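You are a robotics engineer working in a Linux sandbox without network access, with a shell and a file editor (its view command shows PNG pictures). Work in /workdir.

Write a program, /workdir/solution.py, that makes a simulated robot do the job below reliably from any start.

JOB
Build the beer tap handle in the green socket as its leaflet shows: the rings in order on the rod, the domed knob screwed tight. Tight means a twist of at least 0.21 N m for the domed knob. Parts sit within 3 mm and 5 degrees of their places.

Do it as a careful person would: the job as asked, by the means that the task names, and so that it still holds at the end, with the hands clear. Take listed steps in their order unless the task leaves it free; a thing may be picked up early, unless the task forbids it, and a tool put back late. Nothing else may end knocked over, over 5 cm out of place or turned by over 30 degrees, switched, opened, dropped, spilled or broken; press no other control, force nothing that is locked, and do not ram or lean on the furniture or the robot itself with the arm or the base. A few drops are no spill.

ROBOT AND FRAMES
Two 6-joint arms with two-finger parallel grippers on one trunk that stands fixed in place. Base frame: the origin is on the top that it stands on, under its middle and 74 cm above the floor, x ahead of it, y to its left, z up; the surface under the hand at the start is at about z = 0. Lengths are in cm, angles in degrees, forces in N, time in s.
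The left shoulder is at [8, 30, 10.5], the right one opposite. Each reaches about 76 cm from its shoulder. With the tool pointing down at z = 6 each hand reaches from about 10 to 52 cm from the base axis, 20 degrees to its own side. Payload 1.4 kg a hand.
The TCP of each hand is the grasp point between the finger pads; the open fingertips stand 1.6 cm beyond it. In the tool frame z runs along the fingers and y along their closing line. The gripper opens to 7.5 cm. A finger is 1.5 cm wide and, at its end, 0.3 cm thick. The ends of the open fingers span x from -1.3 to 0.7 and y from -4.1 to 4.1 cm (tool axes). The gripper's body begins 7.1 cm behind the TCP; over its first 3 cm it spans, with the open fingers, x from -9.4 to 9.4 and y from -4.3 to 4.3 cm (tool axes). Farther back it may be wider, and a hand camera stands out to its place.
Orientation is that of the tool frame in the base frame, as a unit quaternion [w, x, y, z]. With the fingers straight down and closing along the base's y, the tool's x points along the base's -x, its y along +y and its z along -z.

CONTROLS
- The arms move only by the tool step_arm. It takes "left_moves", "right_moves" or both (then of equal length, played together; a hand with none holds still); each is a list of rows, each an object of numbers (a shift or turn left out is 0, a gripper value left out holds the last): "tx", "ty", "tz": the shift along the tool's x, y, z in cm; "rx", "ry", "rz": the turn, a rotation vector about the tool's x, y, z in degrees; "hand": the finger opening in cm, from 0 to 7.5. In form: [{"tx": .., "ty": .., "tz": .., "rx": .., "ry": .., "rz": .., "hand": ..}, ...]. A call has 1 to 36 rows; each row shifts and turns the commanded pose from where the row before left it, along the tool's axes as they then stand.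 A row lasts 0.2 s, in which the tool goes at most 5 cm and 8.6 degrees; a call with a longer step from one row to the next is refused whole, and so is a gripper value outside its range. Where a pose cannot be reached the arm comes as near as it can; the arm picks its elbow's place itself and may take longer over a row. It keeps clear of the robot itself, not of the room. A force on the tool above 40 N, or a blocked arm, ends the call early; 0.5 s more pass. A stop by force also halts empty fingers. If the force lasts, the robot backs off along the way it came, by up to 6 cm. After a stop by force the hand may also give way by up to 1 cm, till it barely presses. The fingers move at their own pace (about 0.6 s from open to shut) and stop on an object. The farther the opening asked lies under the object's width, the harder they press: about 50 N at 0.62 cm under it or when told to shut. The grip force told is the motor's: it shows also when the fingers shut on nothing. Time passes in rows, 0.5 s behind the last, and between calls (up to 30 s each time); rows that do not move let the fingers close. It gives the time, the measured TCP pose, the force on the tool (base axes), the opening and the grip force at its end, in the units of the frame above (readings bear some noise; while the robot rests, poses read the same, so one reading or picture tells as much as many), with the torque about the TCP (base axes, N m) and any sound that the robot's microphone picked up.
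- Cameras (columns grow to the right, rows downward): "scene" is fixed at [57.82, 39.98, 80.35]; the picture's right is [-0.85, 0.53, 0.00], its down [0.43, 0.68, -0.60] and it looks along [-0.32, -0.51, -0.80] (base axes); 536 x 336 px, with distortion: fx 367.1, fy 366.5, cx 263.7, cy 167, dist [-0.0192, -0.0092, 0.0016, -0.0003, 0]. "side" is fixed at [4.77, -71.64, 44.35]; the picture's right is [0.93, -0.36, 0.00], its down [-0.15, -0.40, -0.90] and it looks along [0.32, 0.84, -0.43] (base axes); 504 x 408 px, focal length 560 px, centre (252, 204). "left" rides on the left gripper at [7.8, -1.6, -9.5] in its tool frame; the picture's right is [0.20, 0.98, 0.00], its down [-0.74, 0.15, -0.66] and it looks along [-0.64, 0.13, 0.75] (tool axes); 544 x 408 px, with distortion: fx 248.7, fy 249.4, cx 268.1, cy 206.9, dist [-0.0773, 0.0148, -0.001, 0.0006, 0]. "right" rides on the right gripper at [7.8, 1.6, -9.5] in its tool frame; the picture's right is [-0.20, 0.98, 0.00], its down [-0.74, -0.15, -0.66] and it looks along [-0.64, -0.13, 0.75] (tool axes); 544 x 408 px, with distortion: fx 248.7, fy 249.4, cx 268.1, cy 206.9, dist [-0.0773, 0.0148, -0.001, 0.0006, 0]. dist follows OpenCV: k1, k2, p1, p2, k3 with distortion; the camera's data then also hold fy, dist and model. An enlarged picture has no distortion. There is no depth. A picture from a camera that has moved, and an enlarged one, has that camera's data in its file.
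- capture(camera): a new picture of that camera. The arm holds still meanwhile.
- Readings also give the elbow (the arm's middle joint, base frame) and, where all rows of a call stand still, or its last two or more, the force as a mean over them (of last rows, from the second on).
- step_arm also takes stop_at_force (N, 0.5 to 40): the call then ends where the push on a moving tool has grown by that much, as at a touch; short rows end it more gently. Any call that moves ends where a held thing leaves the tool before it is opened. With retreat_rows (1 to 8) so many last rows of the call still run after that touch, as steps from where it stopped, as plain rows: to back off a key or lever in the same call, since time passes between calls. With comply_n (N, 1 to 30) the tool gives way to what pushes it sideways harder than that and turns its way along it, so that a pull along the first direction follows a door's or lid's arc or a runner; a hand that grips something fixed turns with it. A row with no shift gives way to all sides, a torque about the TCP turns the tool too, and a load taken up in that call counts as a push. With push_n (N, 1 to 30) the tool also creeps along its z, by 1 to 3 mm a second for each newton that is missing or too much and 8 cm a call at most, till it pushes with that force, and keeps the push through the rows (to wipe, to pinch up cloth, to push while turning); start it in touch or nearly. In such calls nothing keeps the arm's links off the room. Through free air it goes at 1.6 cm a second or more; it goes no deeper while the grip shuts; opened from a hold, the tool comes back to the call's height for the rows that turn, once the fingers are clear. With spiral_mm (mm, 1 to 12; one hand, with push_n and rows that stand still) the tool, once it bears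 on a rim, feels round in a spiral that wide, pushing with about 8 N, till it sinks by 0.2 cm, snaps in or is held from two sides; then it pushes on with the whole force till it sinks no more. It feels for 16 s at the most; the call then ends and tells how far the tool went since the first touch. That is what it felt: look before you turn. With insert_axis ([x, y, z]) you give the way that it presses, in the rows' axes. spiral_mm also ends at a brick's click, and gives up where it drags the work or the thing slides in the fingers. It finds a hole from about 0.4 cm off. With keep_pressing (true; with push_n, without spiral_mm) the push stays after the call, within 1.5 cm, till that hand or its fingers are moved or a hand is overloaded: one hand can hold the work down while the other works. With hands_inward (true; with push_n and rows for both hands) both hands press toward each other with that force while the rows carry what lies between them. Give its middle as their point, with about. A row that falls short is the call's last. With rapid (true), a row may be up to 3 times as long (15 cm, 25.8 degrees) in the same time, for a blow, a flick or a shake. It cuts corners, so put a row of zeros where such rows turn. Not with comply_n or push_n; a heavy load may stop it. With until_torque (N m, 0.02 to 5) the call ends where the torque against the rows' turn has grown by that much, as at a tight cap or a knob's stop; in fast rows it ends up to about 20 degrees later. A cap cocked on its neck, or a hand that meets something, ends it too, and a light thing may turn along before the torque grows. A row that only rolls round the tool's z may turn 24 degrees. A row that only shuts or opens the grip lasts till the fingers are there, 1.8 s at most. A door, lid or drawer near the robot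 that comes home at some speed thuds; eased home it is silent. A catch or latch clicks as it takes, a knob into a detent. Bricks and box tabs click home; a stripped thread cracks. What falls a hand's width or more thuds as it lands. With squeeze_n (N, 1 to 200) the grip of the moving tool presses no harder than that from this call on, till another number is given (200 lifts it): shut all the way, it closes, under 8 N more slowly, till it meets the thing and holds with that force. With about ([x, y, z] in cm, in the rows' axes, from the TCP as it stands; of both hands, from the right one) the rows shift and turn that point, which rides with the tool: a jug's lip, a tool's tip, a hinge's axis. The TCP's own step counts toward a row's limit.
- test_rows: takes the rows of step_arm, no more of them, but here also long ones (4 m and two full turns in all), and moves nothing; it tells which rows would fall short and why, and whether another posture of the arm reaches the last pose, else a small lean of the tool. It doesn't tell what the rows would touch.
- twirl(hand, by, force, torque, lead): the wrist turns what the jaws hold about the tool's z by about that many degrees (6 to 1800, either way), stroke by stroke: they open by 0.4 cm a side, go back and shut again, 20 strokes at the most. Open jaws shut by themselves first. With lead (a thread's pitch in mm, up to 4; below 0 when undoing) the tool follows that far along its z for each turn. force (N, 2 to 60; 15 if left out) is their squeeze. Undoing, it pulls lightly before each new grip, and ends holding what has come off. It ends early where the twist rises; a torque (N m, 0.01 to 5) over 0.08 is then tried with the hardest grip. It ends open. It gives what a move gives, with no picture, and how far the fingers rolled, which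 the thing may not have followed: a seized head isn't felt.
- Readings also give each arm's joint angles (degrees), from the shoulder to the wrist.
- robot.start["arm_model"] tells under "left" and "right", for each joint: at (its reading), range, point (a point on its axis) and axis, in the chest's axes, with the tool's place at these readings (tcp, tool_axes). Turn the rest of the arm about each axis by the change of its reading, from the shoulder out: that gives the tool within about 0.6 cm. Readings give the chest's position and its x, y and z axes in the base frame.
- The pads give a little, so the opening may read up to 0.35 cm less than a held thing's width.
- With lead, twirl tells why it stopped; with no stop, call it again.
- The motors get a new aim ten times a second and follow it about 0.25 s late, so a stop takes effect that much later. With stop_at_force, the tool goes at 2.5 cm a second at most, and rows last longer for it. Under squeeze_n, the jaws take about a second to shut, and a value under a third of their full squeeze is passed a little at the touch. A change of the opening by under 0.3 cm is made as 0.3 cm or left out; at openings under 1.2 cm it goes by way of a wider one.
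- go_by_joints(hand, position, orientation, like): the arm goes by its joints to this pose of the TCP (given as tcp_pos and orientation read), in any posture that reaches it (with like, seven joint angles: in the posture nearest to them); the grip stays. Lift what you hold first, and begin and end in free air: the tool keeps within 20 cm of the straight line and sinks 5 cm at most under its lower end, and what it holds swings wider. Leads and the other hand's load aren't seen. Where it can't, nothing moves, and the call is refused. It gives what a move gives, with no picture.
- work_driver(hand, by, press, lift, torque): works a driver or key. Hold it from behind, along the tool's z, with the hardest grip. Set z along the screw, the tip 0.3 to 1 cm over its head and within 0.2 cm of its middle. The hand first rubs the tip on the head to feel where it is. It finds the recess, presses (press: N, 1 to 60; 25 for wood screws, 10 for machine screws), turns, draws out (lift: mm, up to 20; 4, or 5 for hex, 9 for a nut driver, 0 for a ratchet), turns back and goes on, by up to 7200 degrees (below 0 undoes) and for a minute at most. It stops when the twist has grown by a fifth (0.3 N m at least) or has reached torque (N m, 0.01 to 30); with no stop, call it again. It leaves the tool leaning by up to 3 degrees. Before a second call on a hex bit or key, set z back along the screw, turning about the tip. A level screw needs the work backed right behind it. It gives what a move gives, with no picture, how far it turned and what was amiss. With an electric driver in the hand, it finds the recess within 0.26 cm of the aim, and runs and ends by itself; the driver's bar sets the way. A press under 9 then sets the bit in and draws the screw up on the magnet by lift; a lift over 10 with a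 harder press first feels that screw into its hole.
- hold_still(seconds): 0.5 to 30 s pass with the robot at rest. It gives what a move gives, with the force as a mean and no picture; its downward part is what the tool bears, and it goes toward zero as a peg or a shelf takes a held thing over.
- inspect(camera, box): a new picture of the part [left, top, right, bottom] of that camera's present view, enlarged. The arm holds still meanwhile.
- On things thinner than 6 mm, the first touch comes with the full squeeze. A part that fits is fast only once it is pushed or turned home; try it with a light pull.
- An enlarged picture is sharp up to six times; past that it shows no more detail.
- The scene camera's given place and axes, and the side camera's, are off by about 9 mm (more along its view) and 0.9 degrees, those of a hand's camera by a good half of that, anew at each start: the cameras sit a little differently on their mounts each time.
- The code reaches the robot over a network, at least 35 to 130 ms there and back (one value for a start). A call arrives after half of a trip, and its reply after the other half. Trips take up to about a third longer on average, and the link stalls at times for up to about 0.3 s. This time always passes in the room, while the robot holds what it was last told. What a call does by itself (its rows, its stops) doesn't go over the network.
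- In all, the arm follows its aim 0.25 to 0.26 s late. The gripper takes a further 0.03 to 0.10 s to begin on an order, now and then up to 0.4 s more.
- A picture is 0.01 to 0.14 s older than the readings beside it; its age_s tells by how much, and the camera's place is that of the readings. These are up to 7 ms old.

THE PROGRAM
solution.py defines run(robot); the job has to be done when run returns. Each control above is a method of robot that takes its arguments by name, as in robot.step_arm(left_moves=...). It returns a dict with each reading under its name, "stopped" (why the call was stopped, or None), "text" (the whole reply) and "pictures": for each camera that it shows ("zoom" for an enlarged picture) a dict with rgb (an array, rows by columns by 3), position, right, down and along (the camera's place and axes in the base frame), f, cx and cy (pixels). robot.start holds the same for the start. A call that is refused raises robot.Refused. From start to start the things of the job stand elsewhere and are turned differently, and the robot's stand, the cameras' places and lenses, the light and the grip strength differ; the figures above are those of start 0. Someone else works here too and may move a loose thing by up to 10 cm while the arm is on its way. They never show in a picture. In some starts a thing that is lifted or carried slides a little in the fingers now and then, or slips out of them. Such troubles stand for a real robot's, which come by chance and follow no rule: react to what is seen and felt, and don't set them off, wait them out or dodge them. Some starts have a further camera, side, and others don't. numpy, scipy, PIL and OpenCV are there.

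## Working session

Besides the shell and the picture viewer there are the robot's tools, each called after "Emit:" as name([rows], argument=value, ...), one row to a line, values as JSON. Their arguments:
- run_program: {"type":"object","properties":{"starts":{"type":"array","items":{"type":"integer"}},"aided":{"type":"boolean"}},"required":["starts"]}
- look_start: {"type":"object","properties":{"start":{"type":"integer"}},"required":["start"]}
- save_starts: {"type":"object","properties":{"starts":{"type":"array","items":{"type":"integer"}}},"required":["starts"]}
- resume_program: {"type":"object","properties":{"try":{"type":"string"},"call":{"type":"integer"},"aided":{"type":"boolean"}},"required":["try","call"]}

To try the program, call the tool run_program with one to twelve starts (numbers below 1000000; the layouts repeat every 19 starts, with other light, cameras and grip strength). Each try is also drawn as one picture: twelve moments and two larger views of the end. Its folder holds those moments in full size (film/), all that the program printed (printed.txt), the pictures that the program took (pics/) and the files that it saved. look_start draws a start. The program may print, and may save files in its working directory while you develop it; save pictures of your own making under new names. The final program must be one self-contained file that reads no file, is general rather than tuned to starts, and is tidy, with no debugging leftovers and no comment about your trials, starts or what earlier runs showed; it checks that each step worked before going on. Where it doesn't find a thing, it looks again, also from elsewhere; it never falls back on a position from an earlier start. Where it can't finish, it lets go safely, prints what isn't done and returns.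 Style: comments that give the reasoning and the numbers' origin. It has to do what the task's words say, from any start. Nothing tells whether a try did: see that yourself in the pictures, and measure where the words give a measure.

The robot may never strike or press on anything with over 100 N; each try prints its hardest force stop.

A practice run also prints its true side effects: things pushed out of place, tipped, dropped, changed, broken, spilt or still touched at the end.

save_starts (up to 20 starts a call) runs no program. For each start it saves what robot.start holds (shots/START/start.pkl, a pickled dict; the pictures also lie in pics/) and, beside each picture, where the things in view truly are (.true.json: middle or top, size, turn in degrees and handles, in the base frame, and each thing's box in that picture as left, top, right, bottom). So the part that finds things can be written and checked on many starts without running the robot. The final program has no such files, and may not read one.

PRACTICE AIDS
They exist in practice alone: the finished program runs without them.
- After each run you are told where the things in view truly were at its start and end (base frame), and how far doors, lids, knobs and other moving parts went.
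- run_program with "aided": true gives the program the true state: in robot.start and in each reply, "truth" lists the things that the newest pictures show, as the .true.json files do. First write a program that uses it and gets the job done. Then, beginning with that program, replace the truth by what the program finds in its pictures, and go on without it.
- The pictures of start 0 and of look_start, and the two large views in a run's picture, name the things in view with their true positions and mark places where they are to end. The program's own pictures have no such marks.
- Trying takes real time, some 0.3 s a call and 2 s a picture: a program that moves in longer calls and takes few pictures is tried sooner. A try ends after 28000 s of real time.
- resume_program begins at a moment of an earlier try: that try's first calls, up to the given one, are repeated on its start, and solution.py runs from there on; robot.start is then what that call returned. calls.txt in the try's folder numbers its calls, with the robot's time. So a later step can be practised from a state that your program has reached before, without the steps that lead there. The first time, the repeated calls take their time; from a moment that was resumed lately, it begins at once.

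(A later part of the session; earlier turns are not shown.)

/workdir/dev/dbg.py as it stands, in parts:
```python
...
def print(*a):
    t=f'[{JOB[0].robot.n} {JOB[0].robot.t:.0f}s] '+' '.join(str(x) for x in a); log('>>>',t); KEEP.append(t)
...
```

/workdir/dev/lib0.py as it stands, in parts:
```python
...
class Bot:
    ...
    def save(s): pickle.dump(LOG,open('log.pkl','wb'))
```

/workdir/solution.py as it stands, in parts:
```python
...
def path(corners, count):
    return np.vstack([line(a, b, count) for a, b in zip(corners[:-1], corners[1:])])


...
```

```bash
cd /workdir && sed -n 1590,1790p solution.py
```

```text
            yaw, merit = self.best_heading(arm, poses, 5, skip, hole.yaw() + offset + np.arange(-180, 180, 60))
            if merit < 0:
                raise Trouble("no free way to hold the rod over the hole")
            self.go(arm, poses(yaw)[0], skip if gap < 2 else ["rod"])
            arm.settle(poses(yaw)[0], 0.1, 3)
            rod = self.held_rod(2 if gap < 2 else 3.5)
            off = np.linalg.norm(rod.p - hole((SOCKET_TOP + 1.2) * UP))
            if off < 0.6 and abs(wrap(rod.yaw() - hole.yaw(), 60)) < 10:       # the last short move does the rest
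                return rod
        raise Trouble("the rod does not stay put in the fingers")

    def insert_rod(self):
        arm, hole, depth = self.right, self.socket, SOCKET_TOP + 0.3 - ROD_SEAT
        for attempt in range(5):
            self.raise_rod()
            yaw = self.over_hole().yaw()
            off = self.random.normal(0, min(attempt, 2) / 2, 3)        # in case the picture misleads alike each time
            yaw += 3 * off[2] - wrap(yaw - hole.yaw(), 60)
            top = Pose(hole.p + [0.07 * off[0], 0.07 * off[1], SOCKET_TOP + 0.3], spin(yaw)) @ self.held[2].inverse()
            arm.glide(top, 0.6)
            arm.settle(top)
            if self.work_in(arm, top, depth + 0.6, 0.3) > depth - 0.4:
                self.room.posts["rod"], self.last_seen[ROD] = (*hole.p[:2], 0.6, TIP_HEIGHT), hole.p
                return self.let_go(arm, 6.5)
        raise Trouble("the rod's foot does not enter the hole")

    def set_rod(self, _):
        if not self.held and self.rod is None:
            self.find_dropped_rod()
        if not self.held and self.rod.lean() > 20:
            self.lift_fallen_rod()
        if self.held and Pose(UP, aim(0, TILT) @ self.held[2].R).lean() > 18:
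            self.put_down(*self.held)    # held across the fingers it cannot go in; once on its foot, it is taken anew
        if not self.held:
            self.take_rod()
        self.insert_rod()

    def glances(self, points):
        """Stops where the hand camera has the points in sight: where it is, if it does, then at two other places."""
        arm = self.right
        arm.lens.pose = arm.camera()
        if arm.lens.shows(arm.lens.pixels(points.mean(0, keepdims=True)), 30).all():
            yield
        yield from self.tour(arm, points, (points[:, 2].max() - 4, 23), 2, [arm.q])

    def rod_stands(self, _):
        seat = Pose(self.socket.p + ROD_SEAT * UP, EYE)
        for _ in self.glances(seat(np.vstack([rectangle(1, 2), rectangle(0.5, ROD_LENGTH)]))):
            pose, share = self.sight_rod(seat)
            if share > 0.5 and abs(pose.p[2] - ROD_SEAT) < 0.5 and pose.lean() < 4:
                self.room.posts["rod"] = (*self.socket.p[:2], 0.6, TIP_HEIGHT)
                return True
        return False

    # -- picking up and setting down

    def grasp_plan(self, arm, kind, foot, tilt, headings=None):
        def poses(yaw):
            return [hold(foot + (GRASP_HEIGHT + rise) * UP, yaw, tilt) for rise in (0, HOVER)]
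        return self.best_heading(arm, poses, opening(kind), [kind.name, "table"], headings)

    def grasp_plans(self, kind, foot):
        """Arms, headings and tilts to take the part with, best first. Best is the right arm at the working tilt."""
        yaw, merit = self.grasp_plan(self.right, kind, foot, TILT)
        if merit > 2.6 and len(self.misses) < 2:           # a centimetre of room at an easy posture
            yield self.right, yaw, TILT
        plans, tilts = [], (-28, -20, -10, 0, 10, TILT, 35, 42)        # beyond these, finger or camera meet the table
        for arm, tilt, side in itertools.product(filter(Arm.ready, self.arms), tilts, (-1, 1)):
            yaw, merit = self.grasp_plan(arm, kind, foot, tilt, arm.bearing(foot) + side * np.arange(0, 136, 5))
            if merit > 0:
                direct = arm is self.right and tilt == TILT            # any other plan needs a second grip
                # The more the hand leans, the sharper the corner of each finger that holds a tapered ring by its rim.
                doubt = 0.8 * self.misses.count((arm, tilt)) + kind.tapers * max(tilt - TILT, 0) / 10
                plans.append((doubt + abs(tilt - 15) / 100 - merit - 0.7 * direct, arm, yaw, tilt))
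        for plan in sorted(plans, key=first):
            yield plan[1:]

    def fetch(self, kind):
        """Gets the part into the right hand at the working tilt, by way of a better spot if need be."""
        if self.held:
            raise Trouble("a hand is not empty")
        for _ in range(5):
            foot = self.place_of(kind).p
            arm, yaw, tilt = self.approach(kind, foot)
            view = arm.look(foot + kind.box(2.0))          # it may have been moved since it was last seen
            pose, score = self.recognise(view, kind, foot + kind.height / 2 * UP, 1.5)
            self.forget(kind)
            if score > 0.5:
                self.note(kind, pose)
                if np.linalg.norm((pose.p - foot)[:2]) < 1.0:
                    self.misses.append((arm, tilt))
                    grip = self.pick(arm, kind, yaw, tilt)
                    self.misses.clear()
                    if arm is self.right and tilt == TILT:
                        return grip
                    self.put_down(arm, kind, grip)
        raise Trouble(f"the {kind.name} keeps changing its place")

    def approach(self, kind, foot):
        """Hovers over the part by the best plan that has a free way, and gives that plan."""
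        for arm, yaw, tilt in self.grasp_plans(kind, foot):
            hover, grasp = (hold(foot + (GRASP_HEIGHT + rise) * UP, yaw, tilt) for rise in (HOVER, 0))
            self.use(arm)
            arm.grip(opening(kind))
            if self.reach(arm, hover, onward=[grasp]):
                return arm, yaw, tilt
        self.forget(kind)
        raise Trouble(f"no free grasp on the {kind.name}")

    def pick(self, arm, kind, yaw, tilt):
        """Takes the part off the table and gives its pose in the tool's axes."""
        # A ring that narrows upward is only safe by its lowest rim. So the fingertips press on the table, their
        # lowest corners square to the ring's middle, and squeeze no harder than it takes to drag them shut.
        corner = aim(0, tilt) @ [np.interp(tilt, [-20, 20], [-0.75, 0.5]), 0, 1.6]
        foot = self.things[kind].p
        above = hold(foot + (GRASP_HEIGHT + 0.5) * UP, yaw, tilt, corner[0] - 0.14 if kind.tapers else None)
        arm.glide(above, 1.0)
        arm.settle(above, 0.07, 4)
        sunk = self.sink(arm, above, 0.5, 1.8 if kind.tapers else 0.5, 0.3, 0.45)
        for lag in (0.7, 0.85, 1.0, 1.15) if kind.tapers else ():      # till the push shows above the joints' friction
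            if arm.force[2] < 10.5:
                arm.glide(above.shifted(-(sunk + lag) * UP), free=False)
        grip = arm.tool().inverse() @ Pose(foot, spin(yaw))
        self.forget(kind)
        for squeeze in (12, 17, 24) if kind.tapers else (40,):
            if arm.width > 2 * kind.radius + 0.05:
                arm.grip(0, squeeze)
        self.held, self.threaded = (arm, kind, grip), None
        arm.glide(above.shifted((HOVER - 0.3) * UP), 1.0)
        return self.in_hand(arm, kind, grip, arm.look((arm.tool() @ grip)(kind.box(0.8))))

    def in_hand(self, arm, kind, grip, view):
        """The held part's pose in the tool's axes, which was last known to be grip. It may have swung or tipped."""
        view.hidden[:] = 0
        expected = arm.tool() @ grip
        guesses = [expected.turned(rot(arm.tool().R[:, 1] * swing) @ rot(expected.R[:, 0] * tip), expected(0.8 * UP))
                   for tip, swing in np.radians(grid([0, -9, 9], [0, -7, 7, -14, 14, -21, 21]))]
        pose, share = locate(view, kind.outline, guesses, 1.0, [0.2, 0.1, 0.15, 0.03, 0.08, 0.001])
        if share < 0.55 or arm.width < 1.4 * kind.radius:
            raise Trouble(f"the {kind.name} is not seen in the fingers")
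        grip = arm.tool().inverse() @ pose
        arm.load, self.held = grip(kind.corners(8)), (arm, kind, grip)
        return grip

    def put_down(self, arm, kind, grip):
        """Sets the held part on a free spot where the right hand can take it easily."""
        # Within 23 cm of its shoulder the arm is in its own way. Of the other spots, roomy and near ones come first.
        spots = CELLS[np.linalg.norm(CELLS - self.right.chain.points[0], axis=1) > 23]
        free = np.minimum(self.room.distance(spots, ["table"]), 8) - np.linalg.norm(spots - arm.tool().p, axis=1) / 12.5
        for spot in spots[np.argsort(-free - self.random.uniform(0, 0.5, len(free)))[:150]] * [1, 1, 0]:
            def poses(yaw):
                return [Pose(spot + z * UP, spin(yaw)) @ grip.inverse() for z in (HOVER, 0.6)]
            if self.grasp_plan(self.right, kind, spot, TILT)[1] > 3.8:
                yaw, merit = self.best_heading(arm, poses, opening(kind), ["table"])
                hover, low = poses(yaw)
                if merit > 3 and self.reach(arm, hover, onward=[low]):
                    self.examine(arm, spot + UP)           # someone may have put a part there
                    if self.room.distance(spot[None] + UP, ["table"])[0] > kind.radius + 1:
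                        break
        else:
            raise Trouble(f"no free spot for the {kind.name}")
        arm.glide(low, 1.0)
        self.sink(arm, low, 0.3, 1.8, 0.3, 0.45)
        if kind is ROD:
            self.note_rod(Pose(spot, EYE))
        else:
            self.note(kind, Pose(spot, EYE))
        self.let_go(arm, max(opening(kind), 4.5))

    # -- the rings

    def over_tip(self, kind, grip, yaw):
        """Brings the held part 4 mm over the rod's tip, both measured in one picture. Gives the tool's pose there."""
        arm, tip = self.right, Pose(self.socket.p + TIP_HEIGHT * UP, spin(yaw))
        self.go(arm, tip.shifted(2.2 * UP) @ grip.inverse())       # from 2 cm up, the part does not hide the tip
        view = arm.look(np.vstack([(arm.tool() @ grip)(kind.box(0.4)), tip(rectangle(1, -3))]))
        grip = self.in_hand(arm, kind, grip, view)
        outline = functools.partial(tip_outline, bare=min(4.0, TIP_HEIGHT - self.stack_top - 0.3))
        seen, share = locate(view, outline, [tip], 0.5, [0.1, 0.15, 0.03, 0.005, 0.005, 0.001])
        return Pose((seen if share > 0.5 else tip).p + 0.4 * UP, tip.R) @ grip.inverse()

    def put_on(self, kind, yaw, depth, enough):
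        """Lowers the held part over the rod's tip by depth, or at least by enough. Gives the pose it began from."""
        arm = self.right
        for attempt in range(5):
            top = self.over_tip(kind, self.held[2], yaw)
            top = top.shifted(self.random.normal(0, 0.04 * min(attempt, 2), 3) * [1, 1, 0])    # about the ring's play
            arm.glide(top, 0.6)
            arm.settle(top)
            if self.work_in(arm, top, depth, 0.35) > enough:
                self.threaded = kind
                return top
            arm.rise(top.p[2] + 1.8 - arm.tool().p[2], 0.6)
        raise Trouble(f"the {kind.name} does not go onto the rod")

    def on_rod(self, grip, heights, swings=(0,)):
        """The best heading for holding a part on the rod at these heights, and its merit."""
        def poses(yaw):
            return [Pose(self.socket.p + z * UP, spin(yaw + s)) @ grip.inverse() for z in heights for s in swings]
        return self.best_heading(self.right, poses, 5.8, ["rod", "stack"])
```

```bash
cd /workdir && grep -n -E "inspect|capture" runs/059_start129/calls.txt | tail -n 50; ls runs/059_start129/pics | grep png | tail -n 50; cat build.sh; cat dev/dbg.py | head -120
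```

```text
450:450 435.0 s inspect
451:451 435.1 s inspect
452:452 435.2 s inspect
453:453 435.3 s inspect
454:454 435.4 s inspect
458:458 441.8 s inspect
465:465 449.5 s inspect
468:468 455.2 s inspect
471:471 462.0 s capture
472:472 462.1 s inspect
473:473 462.2 s inspect
477:477 468.7 s inspect
480:480 471.8 s capture
481:481 471.9 s inspect
482:482 472.0 s inspect
486:486 476.6 s inspect
489:489 484.1 s capture
490:490 484.2 s inspect
491:491 484.3 s inspect
492:492 484.4 s inspect
493:493 484.5 s inspect
494:494 484.6 s inspect
498:498 493.5 s inspect
501:501 498.6 s capture
502:502 498.7 s inspect
503:503 498.8 s inspect
504:504 498.9 s inspect
505:505 499.0 s inspect
509:509 505.4 s inspect
512:512 510.7 s capture
513:513 510.8 s inspect
514:514 510.9 s inspect
515:515 511.0 s inspect
519:519 517.9 s inspect
527:527 526.4 s inspect
530:530 531.3 s inspect
533:533 536.3 s capture
534:534 536.4 s inspect
535:535 536.5 s inspect
539:539 542.2 s inspect
542:542 545.3 s capture
543:543 545.4 s inspect
544:544 545.5 s inspect
548:548 550.2 s inspect
557:557 559.3 s inspect
560:560 562.0 s inspect
572:572 572.9 s inspect
578:578 579.3 s inspect
581:581 583.4 s inspect
769:769 911.7 s inspect
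493_zoom.png
494_zoom.png
495_zoom.png
496_zoom.png
497_zoom.png
501_zoom.png
509_zoom.png
512_zoom.png
515_right.png
516_zoom.png
517_zoom.png
521_zoom.png
524_right.png
525_zoom.png
526_zoom.png
531_zoom.png
534_right.png
535_zoom.png
536_zoom.png
537_zoom.png
538_zoom.png
539_zoom.png
543_zoom.png
546_right.png
547_zoom.png
548_zoom.png
549_zoom.png
551_zoom.png
555_zoom.png
558_right.png
559_zoom.png
560_zoom.png
561_zoom.png
565_zoom.png
574_zoom.png
577_zoom.png
580_right.png
581_zoom.png
582_zoom.png
586_zoom.png
589_right.png
590_zoom.png
591_zoom.png
595_zoom.png
605_zoom.png
608_zoom.png
620_zoom.png
626_zoom.png
629_zoom.png
826_zoom.png
#!/bin/sh
# usage: ./build.sh [extra files appended]
cd /workdir && cat src/a_*.py src/c_*.py src/b_*.py src/d_*.py src/e_*.py src/f_*.py src/g_*.py "$@" 2>/dev/null > solution.py; python3 -m py_compile solution.py && wc -l solution.py

# ======================= development only
import pickle, time, traceback
np.set_printoptions(precision=2,suppress=True,linewidth=170)
LOG=[]; TRUTH={}; NOTE=['']; JOB=[]; LINES=[]; KEEP=[]
_print=print
def log(*a): LINES.append(' '.join(str(x) for x in a))
def print(*a):
    t=f'[{JOB[0].robot.n} {JOB[0].robot.t:.0f}s] '+' '.join(str(x) for x in a); log('>>>',t); KEEP.append(t)
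def _truth(r):
    for t in r.get('truth') or []:
        if t['name'] not in('leaflet','pale slat'): TRUTH[t['name']]=t
class Spy:
    def __init__(s,robot): s._r=robot; s.start=robot.start; s.Refused=robot.Refused; s.n=0; s.t=0; _truth(robot.start); s.rod0=TRUTH.get('core rod')
    def __getattr__(s,name):
        f=getattr(s._r,name)
        def g(**k):
            r=f(**k); s.n+=1; _truth(r); s.t=r.get('time',s.t)
            for key in r:
                if 'sound' in key and r[key]: log('SOUND',s.n,r[key])
            for l in r['text'].split('\n'):
                if 'sound' in l.lower() or 'thud' in l or 'crack' in l: log('SOUND',s.n,l[:150])
            if r.get('stopped'): log('STOP',s.n,r['stopped'])
            return r
        return g
_look=Arm.look
def look(self,points=None):
    v=_look(self,points)
    LOG.append(dict(kind='view',n=self.robot.n,arm=self.name,wide=points is None,q=v.q,pose=(v.pose.p,v.pose.R),tool=(self.tool().p,self.tool().R),f=v.f,c=v.centre,dist=v.dist,rgb=v.rgb,hidden=np.packbits(v.hidden),width=self.width,truth=dict(TRUTH),note=NOTE[0]))
    v.entry=LOG[-1]; v.entry['i']=len(LOG)-1
    return v
Arm.look=look
def dump(job):
    S=None if job.socket is None else (job.socket.p,job.socket.R)
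    pickle.dump(dict(log=LOG,socket=S,posts=job.room.posts,map=None if job.room.map is None else np.float16(job.room.map),start={k:v for k,v in job.robot.start.items()},arms={a.name:dict(errors=a.errors,tcp=a.tcp_in_camera,sightings=[(q,p.p,p.R,m) for q,p,m in a.sightings]) for a in job.arms}),open('log.pkl','wb'))
    open('trace.txt','w').write('\n'.join(LINES)+'\n')
def W(job):
    S0=(np.round((np.array(job.robot.rod0['centre'])-[3,3,0])/5)*5+[3-5.5,3+12,0])*[1,1,0]
    return job.socket@Pose(-S0,EYE)
def trace(self,what,name,view,outline,pose,share,odd=None):
    if odd is not None and share-.04*odd<.45 and len(self.loose)>1 and sys._getframe(2).f_code.co_name!='fetch': return
    view.entry.setdefault('fits',[]).append((what,name,placed(outline,view,pose)[0],(pose.p,pose.R),share)); view.entry['note']=what+' '+name
    txt=f'[{self.robot.n} v{view.entry["i"]} {view.entry["arm"][0]}] {what} {name[:5]} {share:.2f} lean {pose.lean():.1f} yaw {pose.yaw():.0f}'+('' if odd is None else f' odd {odd:.1f}')
    if self.socket is not None: txt+=' at %s'%(pose.p-self.socket.p)
    if TRUTH and self.socket is not None:
        if name in TRUTH and what!='tip':
            t=TRUTH[name]; txt+=' err %s t%d'%(pose(UP*t['size'][2]/2)-W(self)(t['centre']),t['tilt'])
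        elif what[:3] in('rod','foo'):
            t=TRUTH['core rod']; mid={'rod':0,'foot':8.2-ROD_GRASP}.get(what,8.2); txt+=' err %s t%d yawerr %.1f'%(pose(mid*UP)-W(self)(t['centre']),t['tilt'],wrap(pose.yaw()-self.socket.yaw()-t['yaw']-90,60))
    log(txt)
import sys
Finder.trace=trace
def trace_knob(self,h,t): log(f'[{self.robot.n}] knob h {h:.2f} T {t:.2f} F {self.right.force} w {self.right.width}')
Job.trace_knob=trace_knob
_sink=Job.sink
def sink(self,arm,top,start,depth,step,give=.5):
    r=_sink(self,arm,top,start,depth,step,give); log(f'   sink {r:.2f} of {start:.2f}..{depth:.2f} F{arm.force}'); return r
Job.sink=sink
_init=Job.__init__
def init(self,robot): _init(self,robot); JOB.append(self)
Job.__init__=init
def _wrap(name):
    f=getattr(Job,name)
    def g(self,*a,**k):
        log(f'[{self.robot.n} {self.robot.t:.0f}s] -- {name}',*[getattr(x,'name',None) or (round(float(x)) if np.isscalar(x) else '') for x in a]); return f(self,*a,**k)
    setattr(Job,name,g)
for _n in ('calibrate','search','rod_in_holder','find_dropped_rod','study_rod','lift_fallen_rod','take_rod','raise_rod','pick','put_down','recover','chart'): _wrap(_n)
_run=run
def run(robot):
    try: _run(Spy(robot))
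    except Exception: KEEP.append(traceback.format_exc()[-700:]); log(traceback.format_exc())
    finally:
        dump(JOB[0]); _print('\n'.join(KEEP),'cpu %.0f'%time.process_time())
_may=Arm.may_pass
def may_pass(self,postures):
    t=self.ask('test_rows',**{self.name+'_moves':self.rows(postures+self.bias)})['text']
    if 'fall short' in t: log('REFUSED',self.robot.n,len(postures),self.tool(postures[-1]).p,t[:230])
    return 'fall short' not in t
Arm.may_pass=may_pass
```

```bash
cd /workdir && python3 - <<'E'
from PIL import Image, ImageDraw
import glob,os
fs=sorted(glob.glob('runs/059_start129/pics/*.png'))
fs=[f for f in fs if 470<=int(os.path.basename(f)[:3])<=610]
print(len(fs))
W,H=240,180
cols=8
im=Image.new('RGB',(cols*W,((len(fs)+cols-1)//cols)*H))
for i,f in enumerate(fs):
    a=Image.open(f).convert('RGB'); a.thumbnail((W,H)); ImageDraw.Draw(a).text((2,2),os.path.basename(f),fill=(255,255,0)); im.paste(a,((i%cols)*W,(i//cols)*H))
im.save('/tmp/m129.png')
E
grep -n "def place_of" -A32 solution.py; grep -n "def recognise" -A32 solution.py
```

```text
59
1214:    def place_of(self, kind):
1215-        """The part's pose. If it is not known it is sought, first within the 10 cm that someone may have moved it."""
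1216-        if not self.search(lambda: kind in self.things, self.last_seen.get(kind, self.socket.p), 12):
1217-            raise Trouble(f"the {kind.name} was not found")
1218-        return self.things[kind]
1219-
1220-    # -- the rod
1221-
1222-    def note_rod(self, rod):
1223-        middle, highest = rod(ROD_LENGTH / 2 * UP), max(rod.p[2], rod(ROD_LENGTH * UP)[2])
1224-        self.rod, self.last_seen[ROD] = rod, rod.p * [1, 1, 0]
1225-        self.room.posts["rod"] = (*middle[:2], 1 + np.hypot(*(middle - rod.p)[:2]), highest + 0.3)
1226-
1227-    def study_rod(self, outline, guesses, reach, rounds):
1228-        """Looks at the rod from two sides, and from more till it is plain. Gives its share of edges and its pose."""
1229-        arm, views, middle = self.right, [], ROD_LENGTH / 2 * UP
1230-        ends, box = guesses[0]([0 * UP, ROD_LENGTH * UP]), guesses[0](grid([-3, 3], [-3, 3], [-1, ROD_LENGTH + 1]))
1231-        outline, guesses = about(outline, middle), [guess @ Pose(middle, EYE) for guess in guesses]
1232-        share, pose = 0.0, guesses[0]
1233-        for _ in range(rounds):
1234-            views += [arm.look(box) for _ in self.tour(arm, ends, HIGH, 2, [view.q for view in views])]
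1235-            fits = [(0.0, pose)]
1236-            for start in views if len(views) > 1 else ():
1237-                pose, _ = match(start, outline, guesses, reach)
1238-                pose, _ = fit([(view, outline) for view in views], pose, [0.3, 0.3, 0.2, 0.03, 0.03, 0.001])
1239-                # Each camera pose is off by up to some millimetres, so every picture is judged with a shift of its own.
1240-                shares = [locate(view, outline, [pose], 0.6, [0.3, 0.3, 0.2, 0.01, 0.01, 0.001])[1] for view in views]
1241-                fits.append((np.mean(shares), pose))
1242-            share, pose = max(fits, key=first)
1243-            if share > 0.55:
1244-                break
1245-        return share, pose @ Pose(-middle, EYE)
1246-
1140:    def recognise(self, view, kind, point, reach):
1141-        """The pose of this part if it stands within reach of the point, and how well it fits (1 at best)."""
1142-        pose = Pose(point - kind.height / 2 * UP, EYE)
1143-        for slide in (reach, 0.6):
1144-            pose, _ = match(view, kind.outline, [view.set_down(pose, kind.height / 2)], slide)
1145-        pose = view.set_down(pose, kind.height / 2)
1146-        pose, share = fit([(view, kind.outline)], pose, [0.5, 0.5, 0.25, 0.003, 0.003, 0.001])
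1147-        eye = pose.inverse()(view.pose.p)
1148-        near = np.arctan2(eye[1], eye[0])
1149-        top = arc(kind.height * UP * (1 if kind.bore else 0.8), 0.95, 24)
1150-        table = arc(0 * UP, kind.radius + 1.2, 24, near - 2, near + 2)
1151-        top, table = (np.median(view.sample(view.pixels(pose(rows[:, :3]))), 0) for rows in (top, table))
1152-        odd = np.sum(np.square((shade(top - table) - kind.colour) / [0.3, 0.3, 0.07]))    # light and sheen vary so much
1153-        return pose, share - 0.04 * odd - 0.3 * max(abs(pose.p[2]) - 0.5, 0)
1154-
1155-    def examine(self, arm, point):
1156-        """Enlarges a spot on the table and notes what stands there."""
1157-        view = arm.look(point + grid([-4.5, 4.5], [-4.5, 4.5], [-1, 2]))
1158-        if self.holder is None:
1159-            guesses = [Pose(point - 1.2 * UP, spin(yaw)) for yaw in range(0, 90, 6)]
1160-            pose = view.set_down(match(view, holder_outline, guesses, 3.0)[0], 1.2)
1161-            pose, share = fit([(view, holder_outline)], pose, [0.5, 0.5, 0.3, 0.003, 0.003, 0.1], spans=WIDE_SPANS)
1162-            if share > 0.58:
1163-                self.holder, self.last_seen[ROD] = pose, pose.p * [1, 1, 0]
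1164-                # The rod may lean in it, with its tip up to 4.5 cm aside.
1165-                self.room.posts.update(holder=(*pose.p[:2], 3.2, HOLDER_TOP), rod=(*pose.p[:2], 4.5, 17))
1166-                return
1167-        fits = [(*self.recognise(view, kind, point, 2.8), kind) for kind in self.loose]
1168-        pose, score, kind = max(fits, key=lambda entry: entry[1])
1169-        if score > 0.58 and np.linalg.norm(pose.p - self.socket.p) > 4:       # the socket's boss looks like a dark ring
1170-            self.note(kind, pose)
1171-
1172-    def scan(self, arm):
```

View /tmp/m129.png

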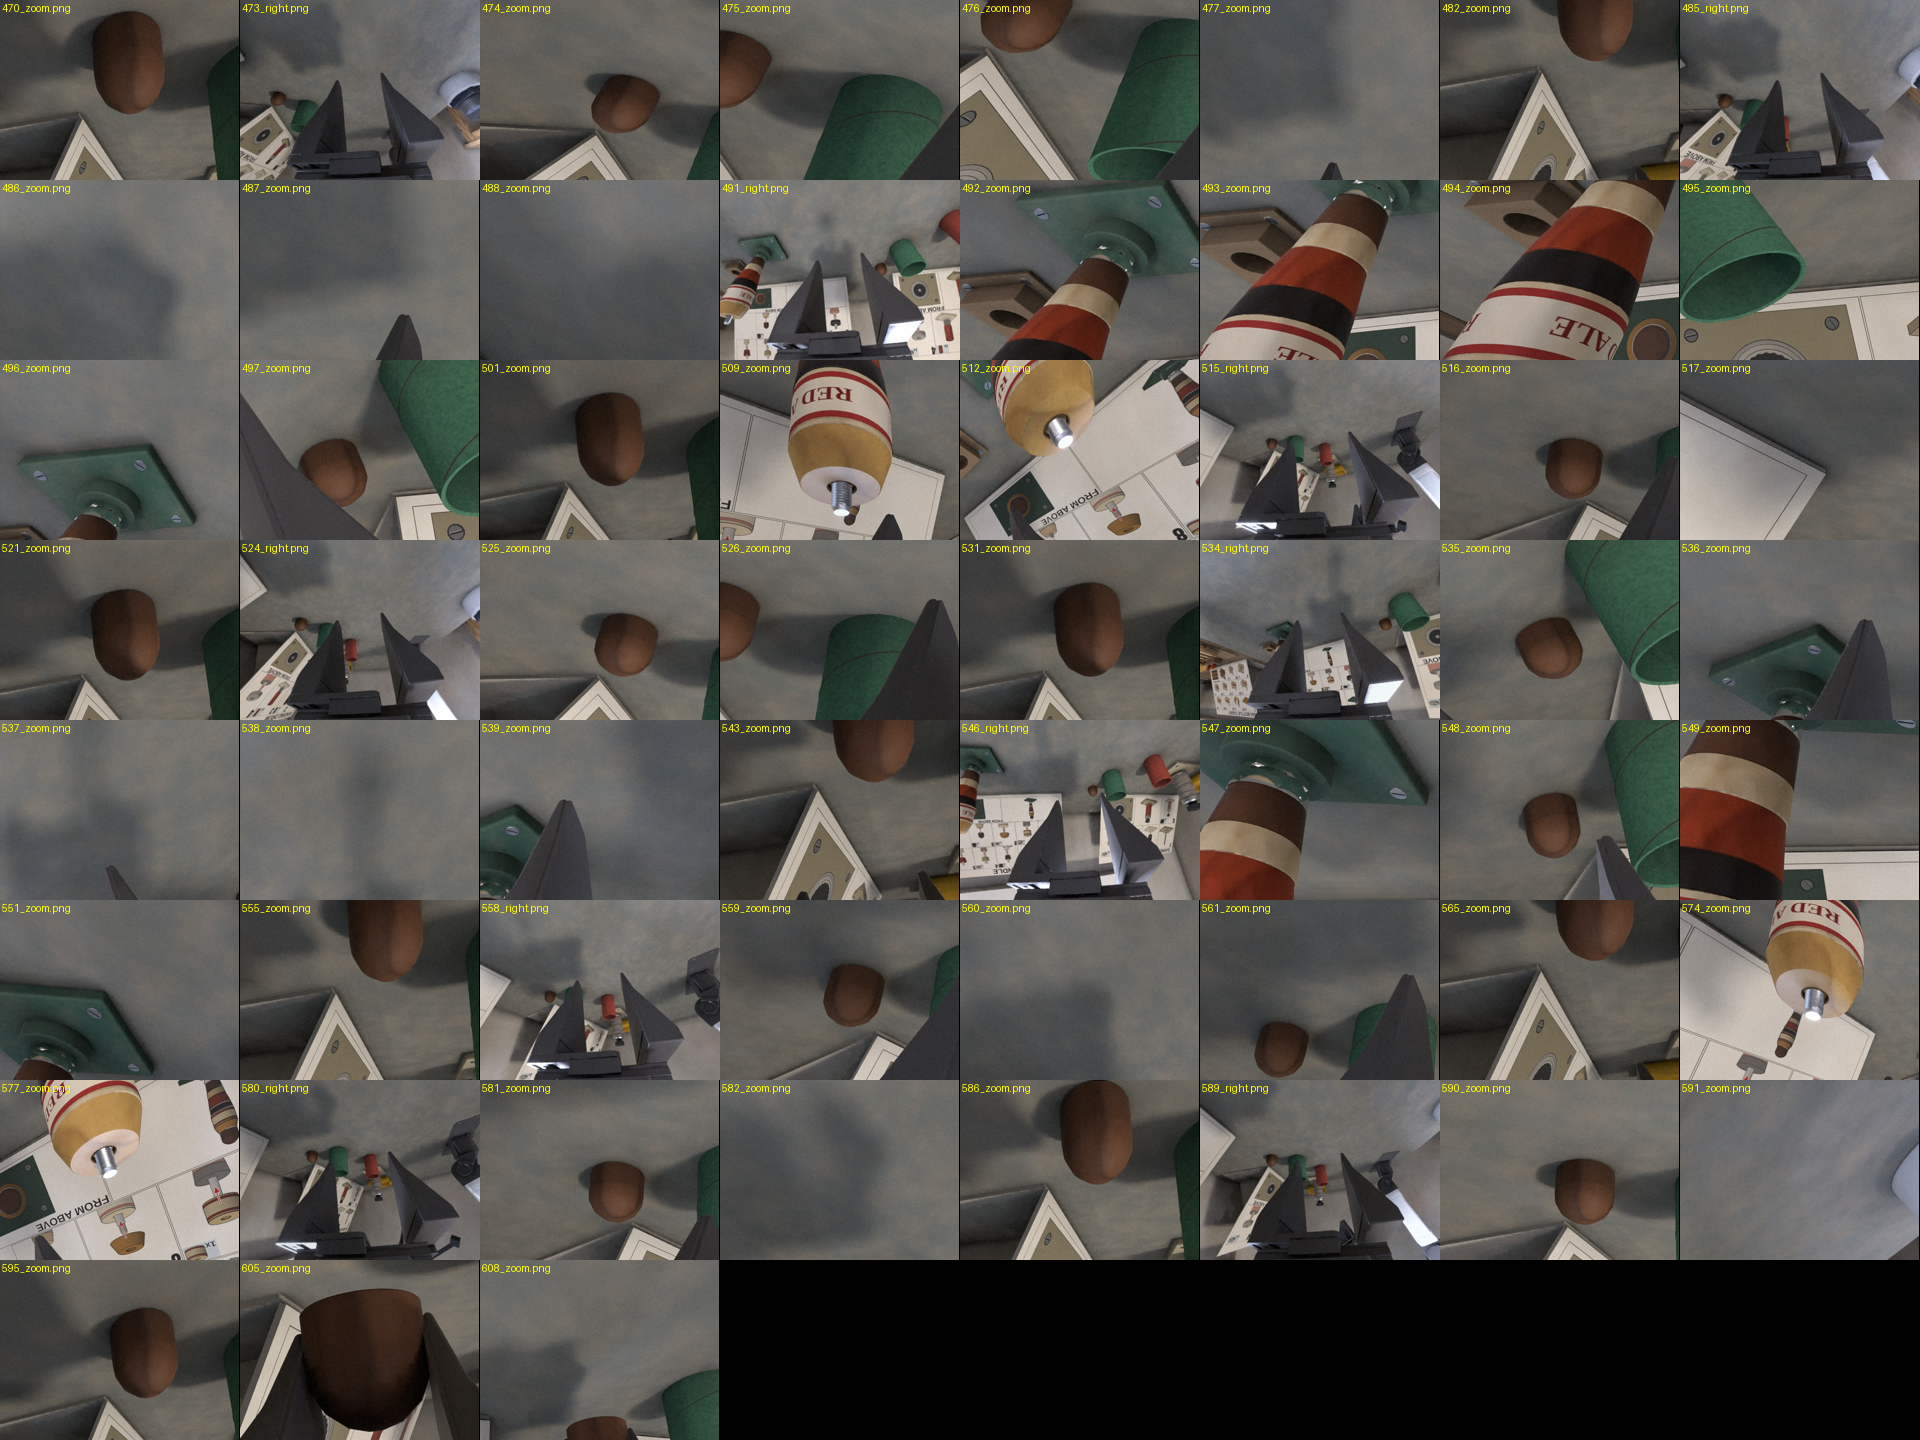

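```bash
cd /workdir && ./build.sh dev/dbg.py && cat dev/ed.py && cat final.py && sed -n 1100,1140p dev/solution_059.py && sed -n 1172,1214p dev/solution_059.py
```

```text
2003 solution.py
def sub(p,old,new):
    s=open(p).read(); assert s.count(old)>=1,(p,old[:60]); open(p,'w').write(s.replace(old,new))
def between(p,a,b,new):
    s=open(p).read(); i=s.index(a); j=s.index(b,i) if b else len(s); open(p,'w').write(s[:i]+new+s[j:])
A,B,C,D,E,F,G=['/workdir/src/'+n+'.py' for n in('a_head','b_things','c_vision','d_arm','e_room','f_find','g_job')]
"""builds solution.py without the development hooks"""
import re, subprocess, ast, collections
subprocess.run(['./build.sh'],check=True,stdout=subprocess.DEVNULL)
s=open('solution.py').read()
s=re.sub(r'\n    def trace(_knob)?\(self, \*args\):\n        pass\n','',s)
s=''.join(l for l in s.splitlines(True) if 'self.trace' not in l)
s=re.sub(r'\n+(# -{20,})',r'\n\n\n\1',s)
s=re.sub(r'\n{4,}','\n\n\n',s)
assert 'trace' not in s
open('solution.py','w').write(s)
tree=ast.parse(s)
words=collections.Counter(re.findall(r'[A-Za-z_]\w*',re.sub(r'#.*','',s)))
for n in ast.walk(tree):
    if isinstance(n,(ast.FunctionDef,ast.ClassDef)) and words[n.name]<2 and not n.name.startswith('__') and n.name!='run': print('unused',n.name)
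    if isinstance(n,ast.Name) and isinstance(n.ctx,ast.Store) and words[n.id]<2: print('unused',n.id)
    if isinstance(n,ast.alias) and words[(n.asname or n.name).split('.')[0]]<2: print('unused import',n.name)
    if isinstance(n,ast.FunctionDef):
        loads={m.id for m in ast.walk(n) if isinstance(m,ast.Name) and isinstance(m.ctx,ast.Load)}
        for m in ast.walk(n):
            if isinstance(m,ast.Name) and isinstance(m.ctx,ast.Store) and m.id not in loads and m.id!='_': print('unused local',n.name,m.id)
        for a in n.args.args:
            if a.arg not in loads and a.arg not in('_','self'): print('unused arg',n.name,a.arg)
import builtins
defined={m.id for m in ast.walk(tree) if isinstance(m,ast.Name) and isinstance(m.ctx,ast.Store)}|{m.arg for m in ast.walk(tree) if isinstance(m,ast.arg)}|{m.name for m in ast.walk(tree) if isinstance(m,(ast.FunctionDef,ast.ClassDef,ast.ExceptHandler))}|{(m.asname or m.name) for m in ast.walk(tree) if isinstance(m,ast.alias)}|set(dir(builtins))
for m in ast.walk(tree):
    if isinstance(m,ast.Name) and m.id not in defined: print('undefined',m.id,m.lineno)
for i,l in enumerate(s.split('\n'),1):
    if len(l)>120 or l!=l.rstrip(): print('line',i,len(l),l[:60])
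print(s.count('\n'),'lines')
            boxes.sort(key=lambda box: np.abs(np.sort(box[1]) - 2 * PLATE_HALF).sum())
            for (x, y), (a, b), angle in boxes[:4]:
                pose, _ = self.sight_socket(arm, Pose(np.array([x, y, 0]), spin(wrap(angle + 90 * (a > b), 180))), 2.5)
                if pose is not None and pose.lean() < 12:
                    self.socket = Pose(pose.p * [1, 1, 0], spin(pose.yaw()))
                    self.room.posts.update(plate=(*pose.p[:2], 5.4, 1.1), boss=(*pose.p[:2], 2.0, SOCKET_TOP))
                    return
        raise Trouble("the green socket was not found")

    def calibrate(self, arm, heights, count):
        """Sights the socket from count more postures, and fits the arm's errors to all sightings."""
        wanted, plate = len(arm.sightings) + count, self.socket(grid([-4, 4], [-5, 5], [0, 2]))
        for _ in range(3):
            visited = [sighting[0] for sighting in arm.sightings]
            for _ in self.tour(arm, plate, heights, wanted - len(visited), visited):
                if arm.tcp_in_camera is None:
                    arm.sight_fingers()
                # Six degrees of error at 45 cm make 5 cm; two sightings take most of that away.
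                pose, view = self.sight_socket(arm, self.socket, 5.0 if len(arm.sightings) < 2 else 2.0)
                if pose is not None:
                    arm.sightings.append((view.q, self.socket @ pose.inverse() @ view.pose, self.socket(1.5 * UP)))
                    arm.calibrate()
                if self.room.map is None:
                    self.look_round(arm)
            if len(arm.sightings) >= wanted:
                break

    # -- the loose parts

    def note(self, kind, pose):
        """Two parts cannot stand nearer than 2.5 cm, so one that was noted there before has gone."""
        for other in [k for k, old in self.things.items() if np.linalg.norm(old.p - pose.p) < 2.5]:
            self.forget(other)
        self.things[kind], self.last_seen[kind] = pose, pose.p
        self.room.posts[kind.name] = (*pose.p[:2], kind.radius, kind.height)

    def forget(self, kind):
        self.things.pop(kind, None)
        self.room.posts.pop(kind.name, None)

    def recognise(self, view, kind, point, reach):
    def scan(self, arm):
        """Examines the spots that show from where the arm stands and that no known thing explains."""
        view = self.look_round(arm)
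        top = TopView(view, 1.2, 10)
        # The circles pass 1.6 cm outside the widest part and 1 cm outside the holder's corners.
        spots = [*top.spots(3.7)[:12], *(top.spots(5.2)[:5] if self.holder is None else [])]
        examined = []
        for point in spots:
            new = all(np.linalg.norm(point - other) > 2 for other in examined)
            if new and self.room.distance(point[None], ["table", "rod", "plate"])[0] > 0.3:
                examined.append(point)
                self.examine(arm, point)
        return view

    def lookout(self, arm, wanted, count=400):
        """The posture that shows most of the wanted weight of the table's cells, and how much that is."""
        base = arm.chain.points[0] * [1, 1, 0]
        bearing, reach = self.random.uniform(-75, 35, count) * arm.side, self.random.uniform(14, 36, count)
        height = np.minimum(self.random.uniform(12, 36, count), self.random.uniform(21, 23, count))
        p = base + reach[:, None] * spin(bearing)[:, :, 0] + np.outer(height, UP)
        R = aim(bearing + self.random.uniform(-100, 100, count), self.random.uniform(0, 30, count))
        q, slack = arm.solve(p, R)
        good = (slack > 4) & (arm.clearance(q, self.room) > 2)
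        arm.lens.pose = arm.true_mount()
        arm.lens.hidden = arm.hand_mask(arm.lens)
        gain = in_plain_view(arm.lens, (CELLS - p[:, None]) @ R) @ wanted * good
        return gain.max(), q[gain.argmax()], arm

    def search(self, found, centre, spread):
        """Scans from ever new places, first round centre and then farther out, till found() holds. Tells if it does."""
        wanted = np.exp(-np.linalg.norm(CELLS - centre, axis=1) / spread) * (self.room.distance(CELLS, ["table"]) > 0)
        for _ in range(20):
            if found():
                return True
            right, left = (self.lookout(arm, wanted) for arm in self.arms)
            # A change of arms takes long, so the left one has to offer twice as much.
            gain, posture, arm = left if left[0] > 2 * right[0] and self.left.ready() else right
            self.use(arm)
            if gain > 0 and arm.travel(posture, self.room):
                wanted[in_plain_view(self.scan(arm), CELLS)] *= 0.15
        return found()

    def place_of(self, kind):
```

Emit:
run_program(starts=[129], aided=true)

```text
start 129: the program ran to its end; ended at 753 s after 619 calls; force stops 0; side effects: none; picture: runs/060_start129/film.png
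truly, at the start (base frame, cm): core rod middle [43.2, -32.0, 8.6], turned -72.0 degrees; brown foot ring middle [32.1, -4.8, 1.1], turned 115.0 degrees; pale ring middle [48.1, -25.3, 0.8], turned -103.0 degrees; red cone ring middle [40.2, 0.8, 1.2], turned 52.0 degrees; black ring middle [44.4, -9.0, 0.8], turned 143.0 degrees; label barrel middle [22.3, -26.1, 1.5], turned 43.0 degrees; oak shoulder ring middle [27.7, -38.0, 0.8], turned -174.0 degrees; domed knob middle [48.4, 10.1, 1.6], turned -78.0 degrees; black thumb nut middle [37.5, 36.0, 12.5], turned -90.0 degrees; clamp washer middle [37.5, 36.0, 10.7], turned 90.0 degrees; worn sleeve middle [37.5, 36.0, 6.2], turned 90.0 degrees; red sleeve middle [34.5, 23.0, 3.8], turned 90.0 degrees; wide green sleeve middle [41.5, 14.0, 3.8], turned 90.0 degrees; leaflet middle [61.9, 36.0, 13.3], turned -90.0 degrees; leaflet middle [62.1, -21.3, 13.3], turned -88.0 degrees; pale slat middle [21.9, -55.6, 2.3], turned 0.0 degrees
truly, at the end (base frame, cm): core rod middle [37.5, -20.0, 9.2], turned -33.0 degrees; brown foot ring middle [37.5, -20.0, 5.1], turned 91.0 degrees; pale ring middle [37.5, -20.0, 7.0], turned -94.0 degrees; red cone ring middle [37.5, -20.0, 9.0], turned 24.0 degrees; black ring middle [37.5, -20.0, 10.9], turned 127.0 degrees; label barrel middle [37.5, -20.0, 13.2], turned 74.0 degrees; oak shoulder ring middle [37.5, -20.0, 15.5], turned -129.0 degrees; domed knob middle [37.5, -20.0, 17.9], turned -93.0 degrees; red sleeve middle [34.5, 23.0, 3.8], turned 90.0 degrees; pale slat middle [21.9, -55.6, 2.3], turned 0.0 degrees; pale slat middle [21.9, -59.8, 2.3], turned 0.0 degrees; wide green sleeve middle [41.5, 14.0, 3.8], turned 90.0 degrees; pale slat middle [21.9, -64.0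, 2.3], turned 0.0 degrees; leaflet middle [61.9, 36.0, 13.3], turned -90.0 degrees; pale slat middle [21.9, -68.2, 2.3], turned 0.0 degrees; handle peg middle [39.0, -68.3, 3.2], turned -90.0 degrees
[613 746s] The knob is tight: 0.41 N m, where 0.21 are asked.
[617 750s] The tap handle is built. cpu 18
```

```bash
cd /workdir && grep -n -i -E "domed|-- |>>>" runs/060_start129/trace.txt | cut -c1-150 | tail -n 50; grep -n "def recognise" -B1 -A18 src/f_find.py | grep trace; grep -n "def look" -A32 src/d_arm.py
```

```text
2:[8 8s] -- calibrate right  5
8:[32 26s] -- calibrate left  5
14:[56 45s] -- chart
15:[56 45s] -- search   15
23:[65 v26 r] recognise domed 0.86 lean 0.0 yaw -0 odd 0.0 at [10.02 30.52 -0.21] err [-0.02  0.12 -0.21] t0
37:[81 64s] -- rod_in_holder 4
38:[81 64s] -- study_rod   0 4
40:[87 70s] -- search   25
46:[95 74s] -- chart
47:[95 74s] -- calibrate right  5
53:[110 93s] -- take_rod
55:[121 105s] -- raise_rod
61:[152 133s] -- search   12
63:[156 139s] -- pick right brown foot ring 46 25
71:[187 168s] -- search   12
73:[191 174s] -- pick right pale ring 16 25
80:[222 204s] -- search   12
82:[226 211s] -- pick right red cone ring 44 25
90:[263 245s] -- search   12
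92:[267 251s] -- pick right black ring 29 25
100:[304 288s] -- search   12
102:[308 291s] -- pick right label barrel -14 25
109:[339 322s] -- search   12
111:[343 326s] -- pick right oak shoulder ring -24 25
118:[377 360s] -- search   12
119:[383 v81 l] recognise domed 0.92 lean 0.0 yaw 0 odd 4.2 at [ 9.96 30.17 -0.1 ] err [-0.07 -0.23 -0.1 ] t0
120:[383 370s] -- pick left domed knob -62 10
122:[392 v82 l] in hand domed 0.83 lean 0.5 yaw -62 at [10.08 30.32  4.64] err [-0.04 -0.19 -0.16] t0
123:[392 379s] -- put_down left domed knob 
124:[395 v83 l] recognise domed 0.06 lean 0.0 yaw -0 odd 0.0 at [ 4.82 21.85  0.02] err [ 1.78 -1.35 -3.28] t1
126:[403 389s] -- search   12
127:[409 v84 r] recognise domed 0.97 lean 0.0 yaw -0 odd 0.3 at [ 3.4  22.63 -0.12] err [-0.05  0.02 -0.12] t0
128:[409 402s] -- pick right domed knob 44 25
130:[415 v85 r] in hand domed 0.81 lean 0.4 yaw 44 at [ 3.32 22.51  3.59] err [ 0.16 -0.19 -0.01] t1
131:[418 v86 r] in hand domed 0.84 lean 0.3 yaw 18 at [-0.02  0.01 19.62] err [-0.01 -0.1   0.02] t1
132:[418 v86 r] tip domed 0.81 lean 0.0 yaw 18 at [-0.06 -0.13 17.39]
134:[431 v87 r] in hand domed 0.83 lean 0.3 yaw 18 at [-0.13 -0.01 19.58] err [-0.03  0.01 -0.02] t2
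135:[431 v87 r] tip domed 0.81 lean 0.0 yaw 18 at [-0.09 -0.02 17.39]
206:>>> [613 746s] The knob is tight: 0.41 N m, where 0.21 are asked.
207:[617 v88 r] sits domed 0.87 lean 0.3 yaw -0 at [-0.06 -0.08 16.13] err [-0.06 -0.08 -0.17] t0
208:>>> [617 750s] The tap handle is built.
164-        self.trace("recognise", kind.name, view, kind.outline, pose, share, odd)
174:    def look(self, points=None):
175-        """A picture from the hand camera, enlarged on these points if any are given."""
176-        if points is None:
177-            view = View(self.ask("capture", camera=self.name)["pictures"][self.name])
178-        else:
179-            self.lens.pose, size = self.camera(), self.lens.size
180-            pixels = np.clip(self.lens.pixels(points), 0, size)
181-            low, high = pixels.min(0), pixels.max(0)
182-            half = size / 2 * np.clip(((high - low) / size).max(), 1 / 6, 0.9)     # sharp up to six times
183-            middle = np.clip((low + high) / 2, half, size - half)
184-            box = [int(b) for b in np.r_[middle - half, middle + half]]
185-            view = View(self.ask("inspect", camera=self.name, box=box)["pictures"]["zoom"])
186-        read = view.pose @ self.mount.inverse()            # a picture tells the pose with more digits than a reply
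187-        self.q = view.q = self.chain.solve(read.p, read.R, self.q)[0][0]
188-        view.pose = self.camera()
189-        view.hidden = self.hand_mask(view)
190-        return view
191-
192-    def hand_mask(self, view):
193-        """Where fingers, palm and load cover the picture."""
194-        mask, to_camera = np.zeros(view.hidden.shape, np.uint8), self.true_mount().inverse()
195-        body = grid([-9.8, -4, 1], np.linspace(-5.5, 5.5, 5), [-6, -9])
196-        for points in (finger_points(-1, self.width), finger_points(1, self.width), body, self.load):
197-            if len(points):
198-                cv2.fillConvexPoly(mask, cv2.convexHull(view.project(to_camera(points)).astype(np.int32)), 1)
199-        return cv2.dilate(mask, np.ones((7, 7), np.uint8))
200-
201-    # -- moving
202-
203-    def read(self, reply):
204-        w, x, y, z = reply[self.name + "_orientation"]
205-        joints = np.radians(reply[self.name + "_joint angles"])[self.chain.used]
206-        axes = Rotation.from_quat([x, y, z, w]).as_matrix()
```

```bash
cd /workdir && cat runs/059_start129/pics/501_zoom.json; echo; grep -n "def set_down" -A10 src/c_vision.py; grep -n "^def match" -A32 src/c_vision.py;  grep -n "^def shade" -A8 src/*.py; grep -n "KNOB *=" -B12 -A3 src/b_things.py; grep -n "def box" -A4 src/b_things.py
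```

```text
{"position": [47.46, -2.57, 8.44], "right": [-0.9791, 0.157, 0.1297], "down": [0.1509, 0.131, 0.9798], "along": [0.1368, 0.9789, -0.1519], "f": 583.1, "cx": 306.0, "cy": 505.4, "age_s": 0.08}
37:    def set_down(self, pose, height):
38-        """Slides an upright thing along the line of sight to its point at this height, till it stands on the table."""
39-        ray = pose(height * UP) - self.pose.p
40-        return pose.shifted(-ray * pose.p[2] / ray[2])
41-
42-    def shows(self, pixels, margin=3):
43-        """Whether these pixels lie in the picture and off the hand."""
44-        inside = ((pixels > margin) & (pixels < self.size - 1 - margin)).all(-1)
45-        u, v = np.moveaxis(np.clip(pixels, 0, self.size - 1).astype(int), -1, 0)
46-        return inside & (self.hidden[v, u] == 0)
47-
134:def match(view, outline, poses, reach):
135-    """Slides each pose's outline over the picture by up to reach cm. Gives the best one and its edge score."""
136-    scale = view.f[0] / np.linalg.norm(poses[0].p - view.pose.p)       # pixels to the cm
137-    step = max(1.0, scale / 14)                                        # cells of about 0.7 mm
138-    small = cv2.resize(view.log, None, fx=1 / step, fy=1 / step, interpolation=cv2.INTER_AREA)
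139-    gx, gy = (cv2.Sobel(small, cv2.CV_32F, *order) / 4 for order in ((1, 0), (0, 1)))
140-    # Doubled angles, so that an edge counts the same whichever side is brighter. A step of 8 % counts half.
141-    field = np.dstack([(gx * gx - gy * gy).sum(2), 2 * (gx * gy).sum(2)])
142-    field /= np.linalg.norm(field, axis=2, keepdims=True) + 0.08 ** 2
143-    k = int(reach * scale / step) + 1
144-    field = np.pad(cv2.GaussianBlur(field, (0, 0), 1.0), ((2 * k, 2 * k), (2 * k, 2 * k), (0, 0)))
145-    best = (-1.0, poses[0])
146-    for pose in poses:
147-        pixels, normals = view.normals(*placed(outline, view, pose))
148-        score = np.zeros((2 * k + 1, 2 * k + 1), np.float32)
149-        for (u, v), (nu, nv) in zip(np.round((pixels + 0.5) / step - 0.5).astype(int) + k, normals):
150-            if 0 <= u < field.shape[1] - 2 * k and 0 <= v < field.shape[0] - 2 * k:
151-                score += field[v:v + 2 * k + 1, u:u + 2 * k + 1] @ np.float32([nu * nu - nv * nv, 2 * nu * nv])
152-        if score.max() / len(pixels) > best[0]:
153-            v, u = np.unravel_index(score.argmax(), score.shape)
154-            ray = view.rays(view.pixels(pose.p) + np.array([u - k, v - k]) * step)[0]
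155-            best = (score.max() / len(pixels), Pose(view.pose.p + ray * np.linalg.norm(pose.p - view.pose.p), pose.R))
156-    return best[1], best[0]
157-
158-
159-def fit(sights, pose, spread, prior=None, spans=(10, 6, 4, 3, 2, 2)):
160-    """Moves a thing's pose till its outlines lie on the pictures' edges.
161-
162-    sights: (view, outline) pairs. spread: how far the pose may plausibly lie from prior, as three shifts and
163-    three turns in the prior's axes. spans: how many pixels away an edge is sought, pass by pass.
164-    Gives the pose and its share.
165-    """
166-    prior, stiffness = prior or pose, np.diag(1 / np.square(spread))
src/e_room.py:5:def shade(colour):
src/e_room.py-6-    """Brightness, warmth and greenness of a difference of log colours."""
src/e_room.py-7-    red, green, blue = np.moveaxis(colour, -1, 0)
src/e_room.py-8-    return np.stack([(red + green + blue) / 3, red - blue, green - (red + blue) / 2], -1)
src/e_room.py-9-
src/e_room.py-10-
src/e_room.py-11-class TopView:
src/e_room.py-12-    """A picture redrawn as a map of a level plane, each place's colour taken against its surroundings."""
src/e_room.py-13-    CELL = 0.25
37-
38-    def box(self, margin):
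39-        return grid(*[[-self.radius - margin, self.radius + margin]] * 2, [0, self.height])
40-
41-
42-# The parts in the leaflet's order. All of the kit's measures and colours are taken from enlarged pictures of it.
43-RINGS = [Kind("brown foot ring", ((1.25, 0), (1.45, 2.2)), 0.54, (-0.28, 0.38, -0.06)),
44-         Kind("pale ring", ((1.45, 0), (1.6, 1.6)), 0.54, (0.5, 0.17, 0.02)),
45-         Kind("red cone ring", ((1.6, 0), (1.95, 2.4)), 0.54, (-0.13, 0.8, -0.23)),
46-         Kind("black ring", ((1.95, 0), (2.1, 1.5)), 0.54, (-0.6, -0.02, -0.04)),
47-         Kind("label barrel", ((2.1, 0), (2.1, 3.0)), 0.54, (0.48, 0.2, 0.03)),
48-         Kind("oak shoulder ring", ((2.1, 0), (1.6, 1.6)), 0.54, (0.17, 0.58, 0.08))]
49:KNOB = Kind("domed knob", ((1.6, 0), (1.6, 1.6), (1.48, 2.21), (1.13, 2.73), (0.61, 3.08), (0.01, 3.2)), 0,
50-            (-0.37, 0.42, -0.07))
51-PARTS = RINGS + [KNOB]
52-
38:    def box(self, margin):
39-        return grid(*[[-self.radius - margin, self.radius + margin]] * 2, [0, self.height])
40-
41-
42-# The parts in the leaflet's order. All of the kit's measures and colours are taken from enlarged pictures of it.
```

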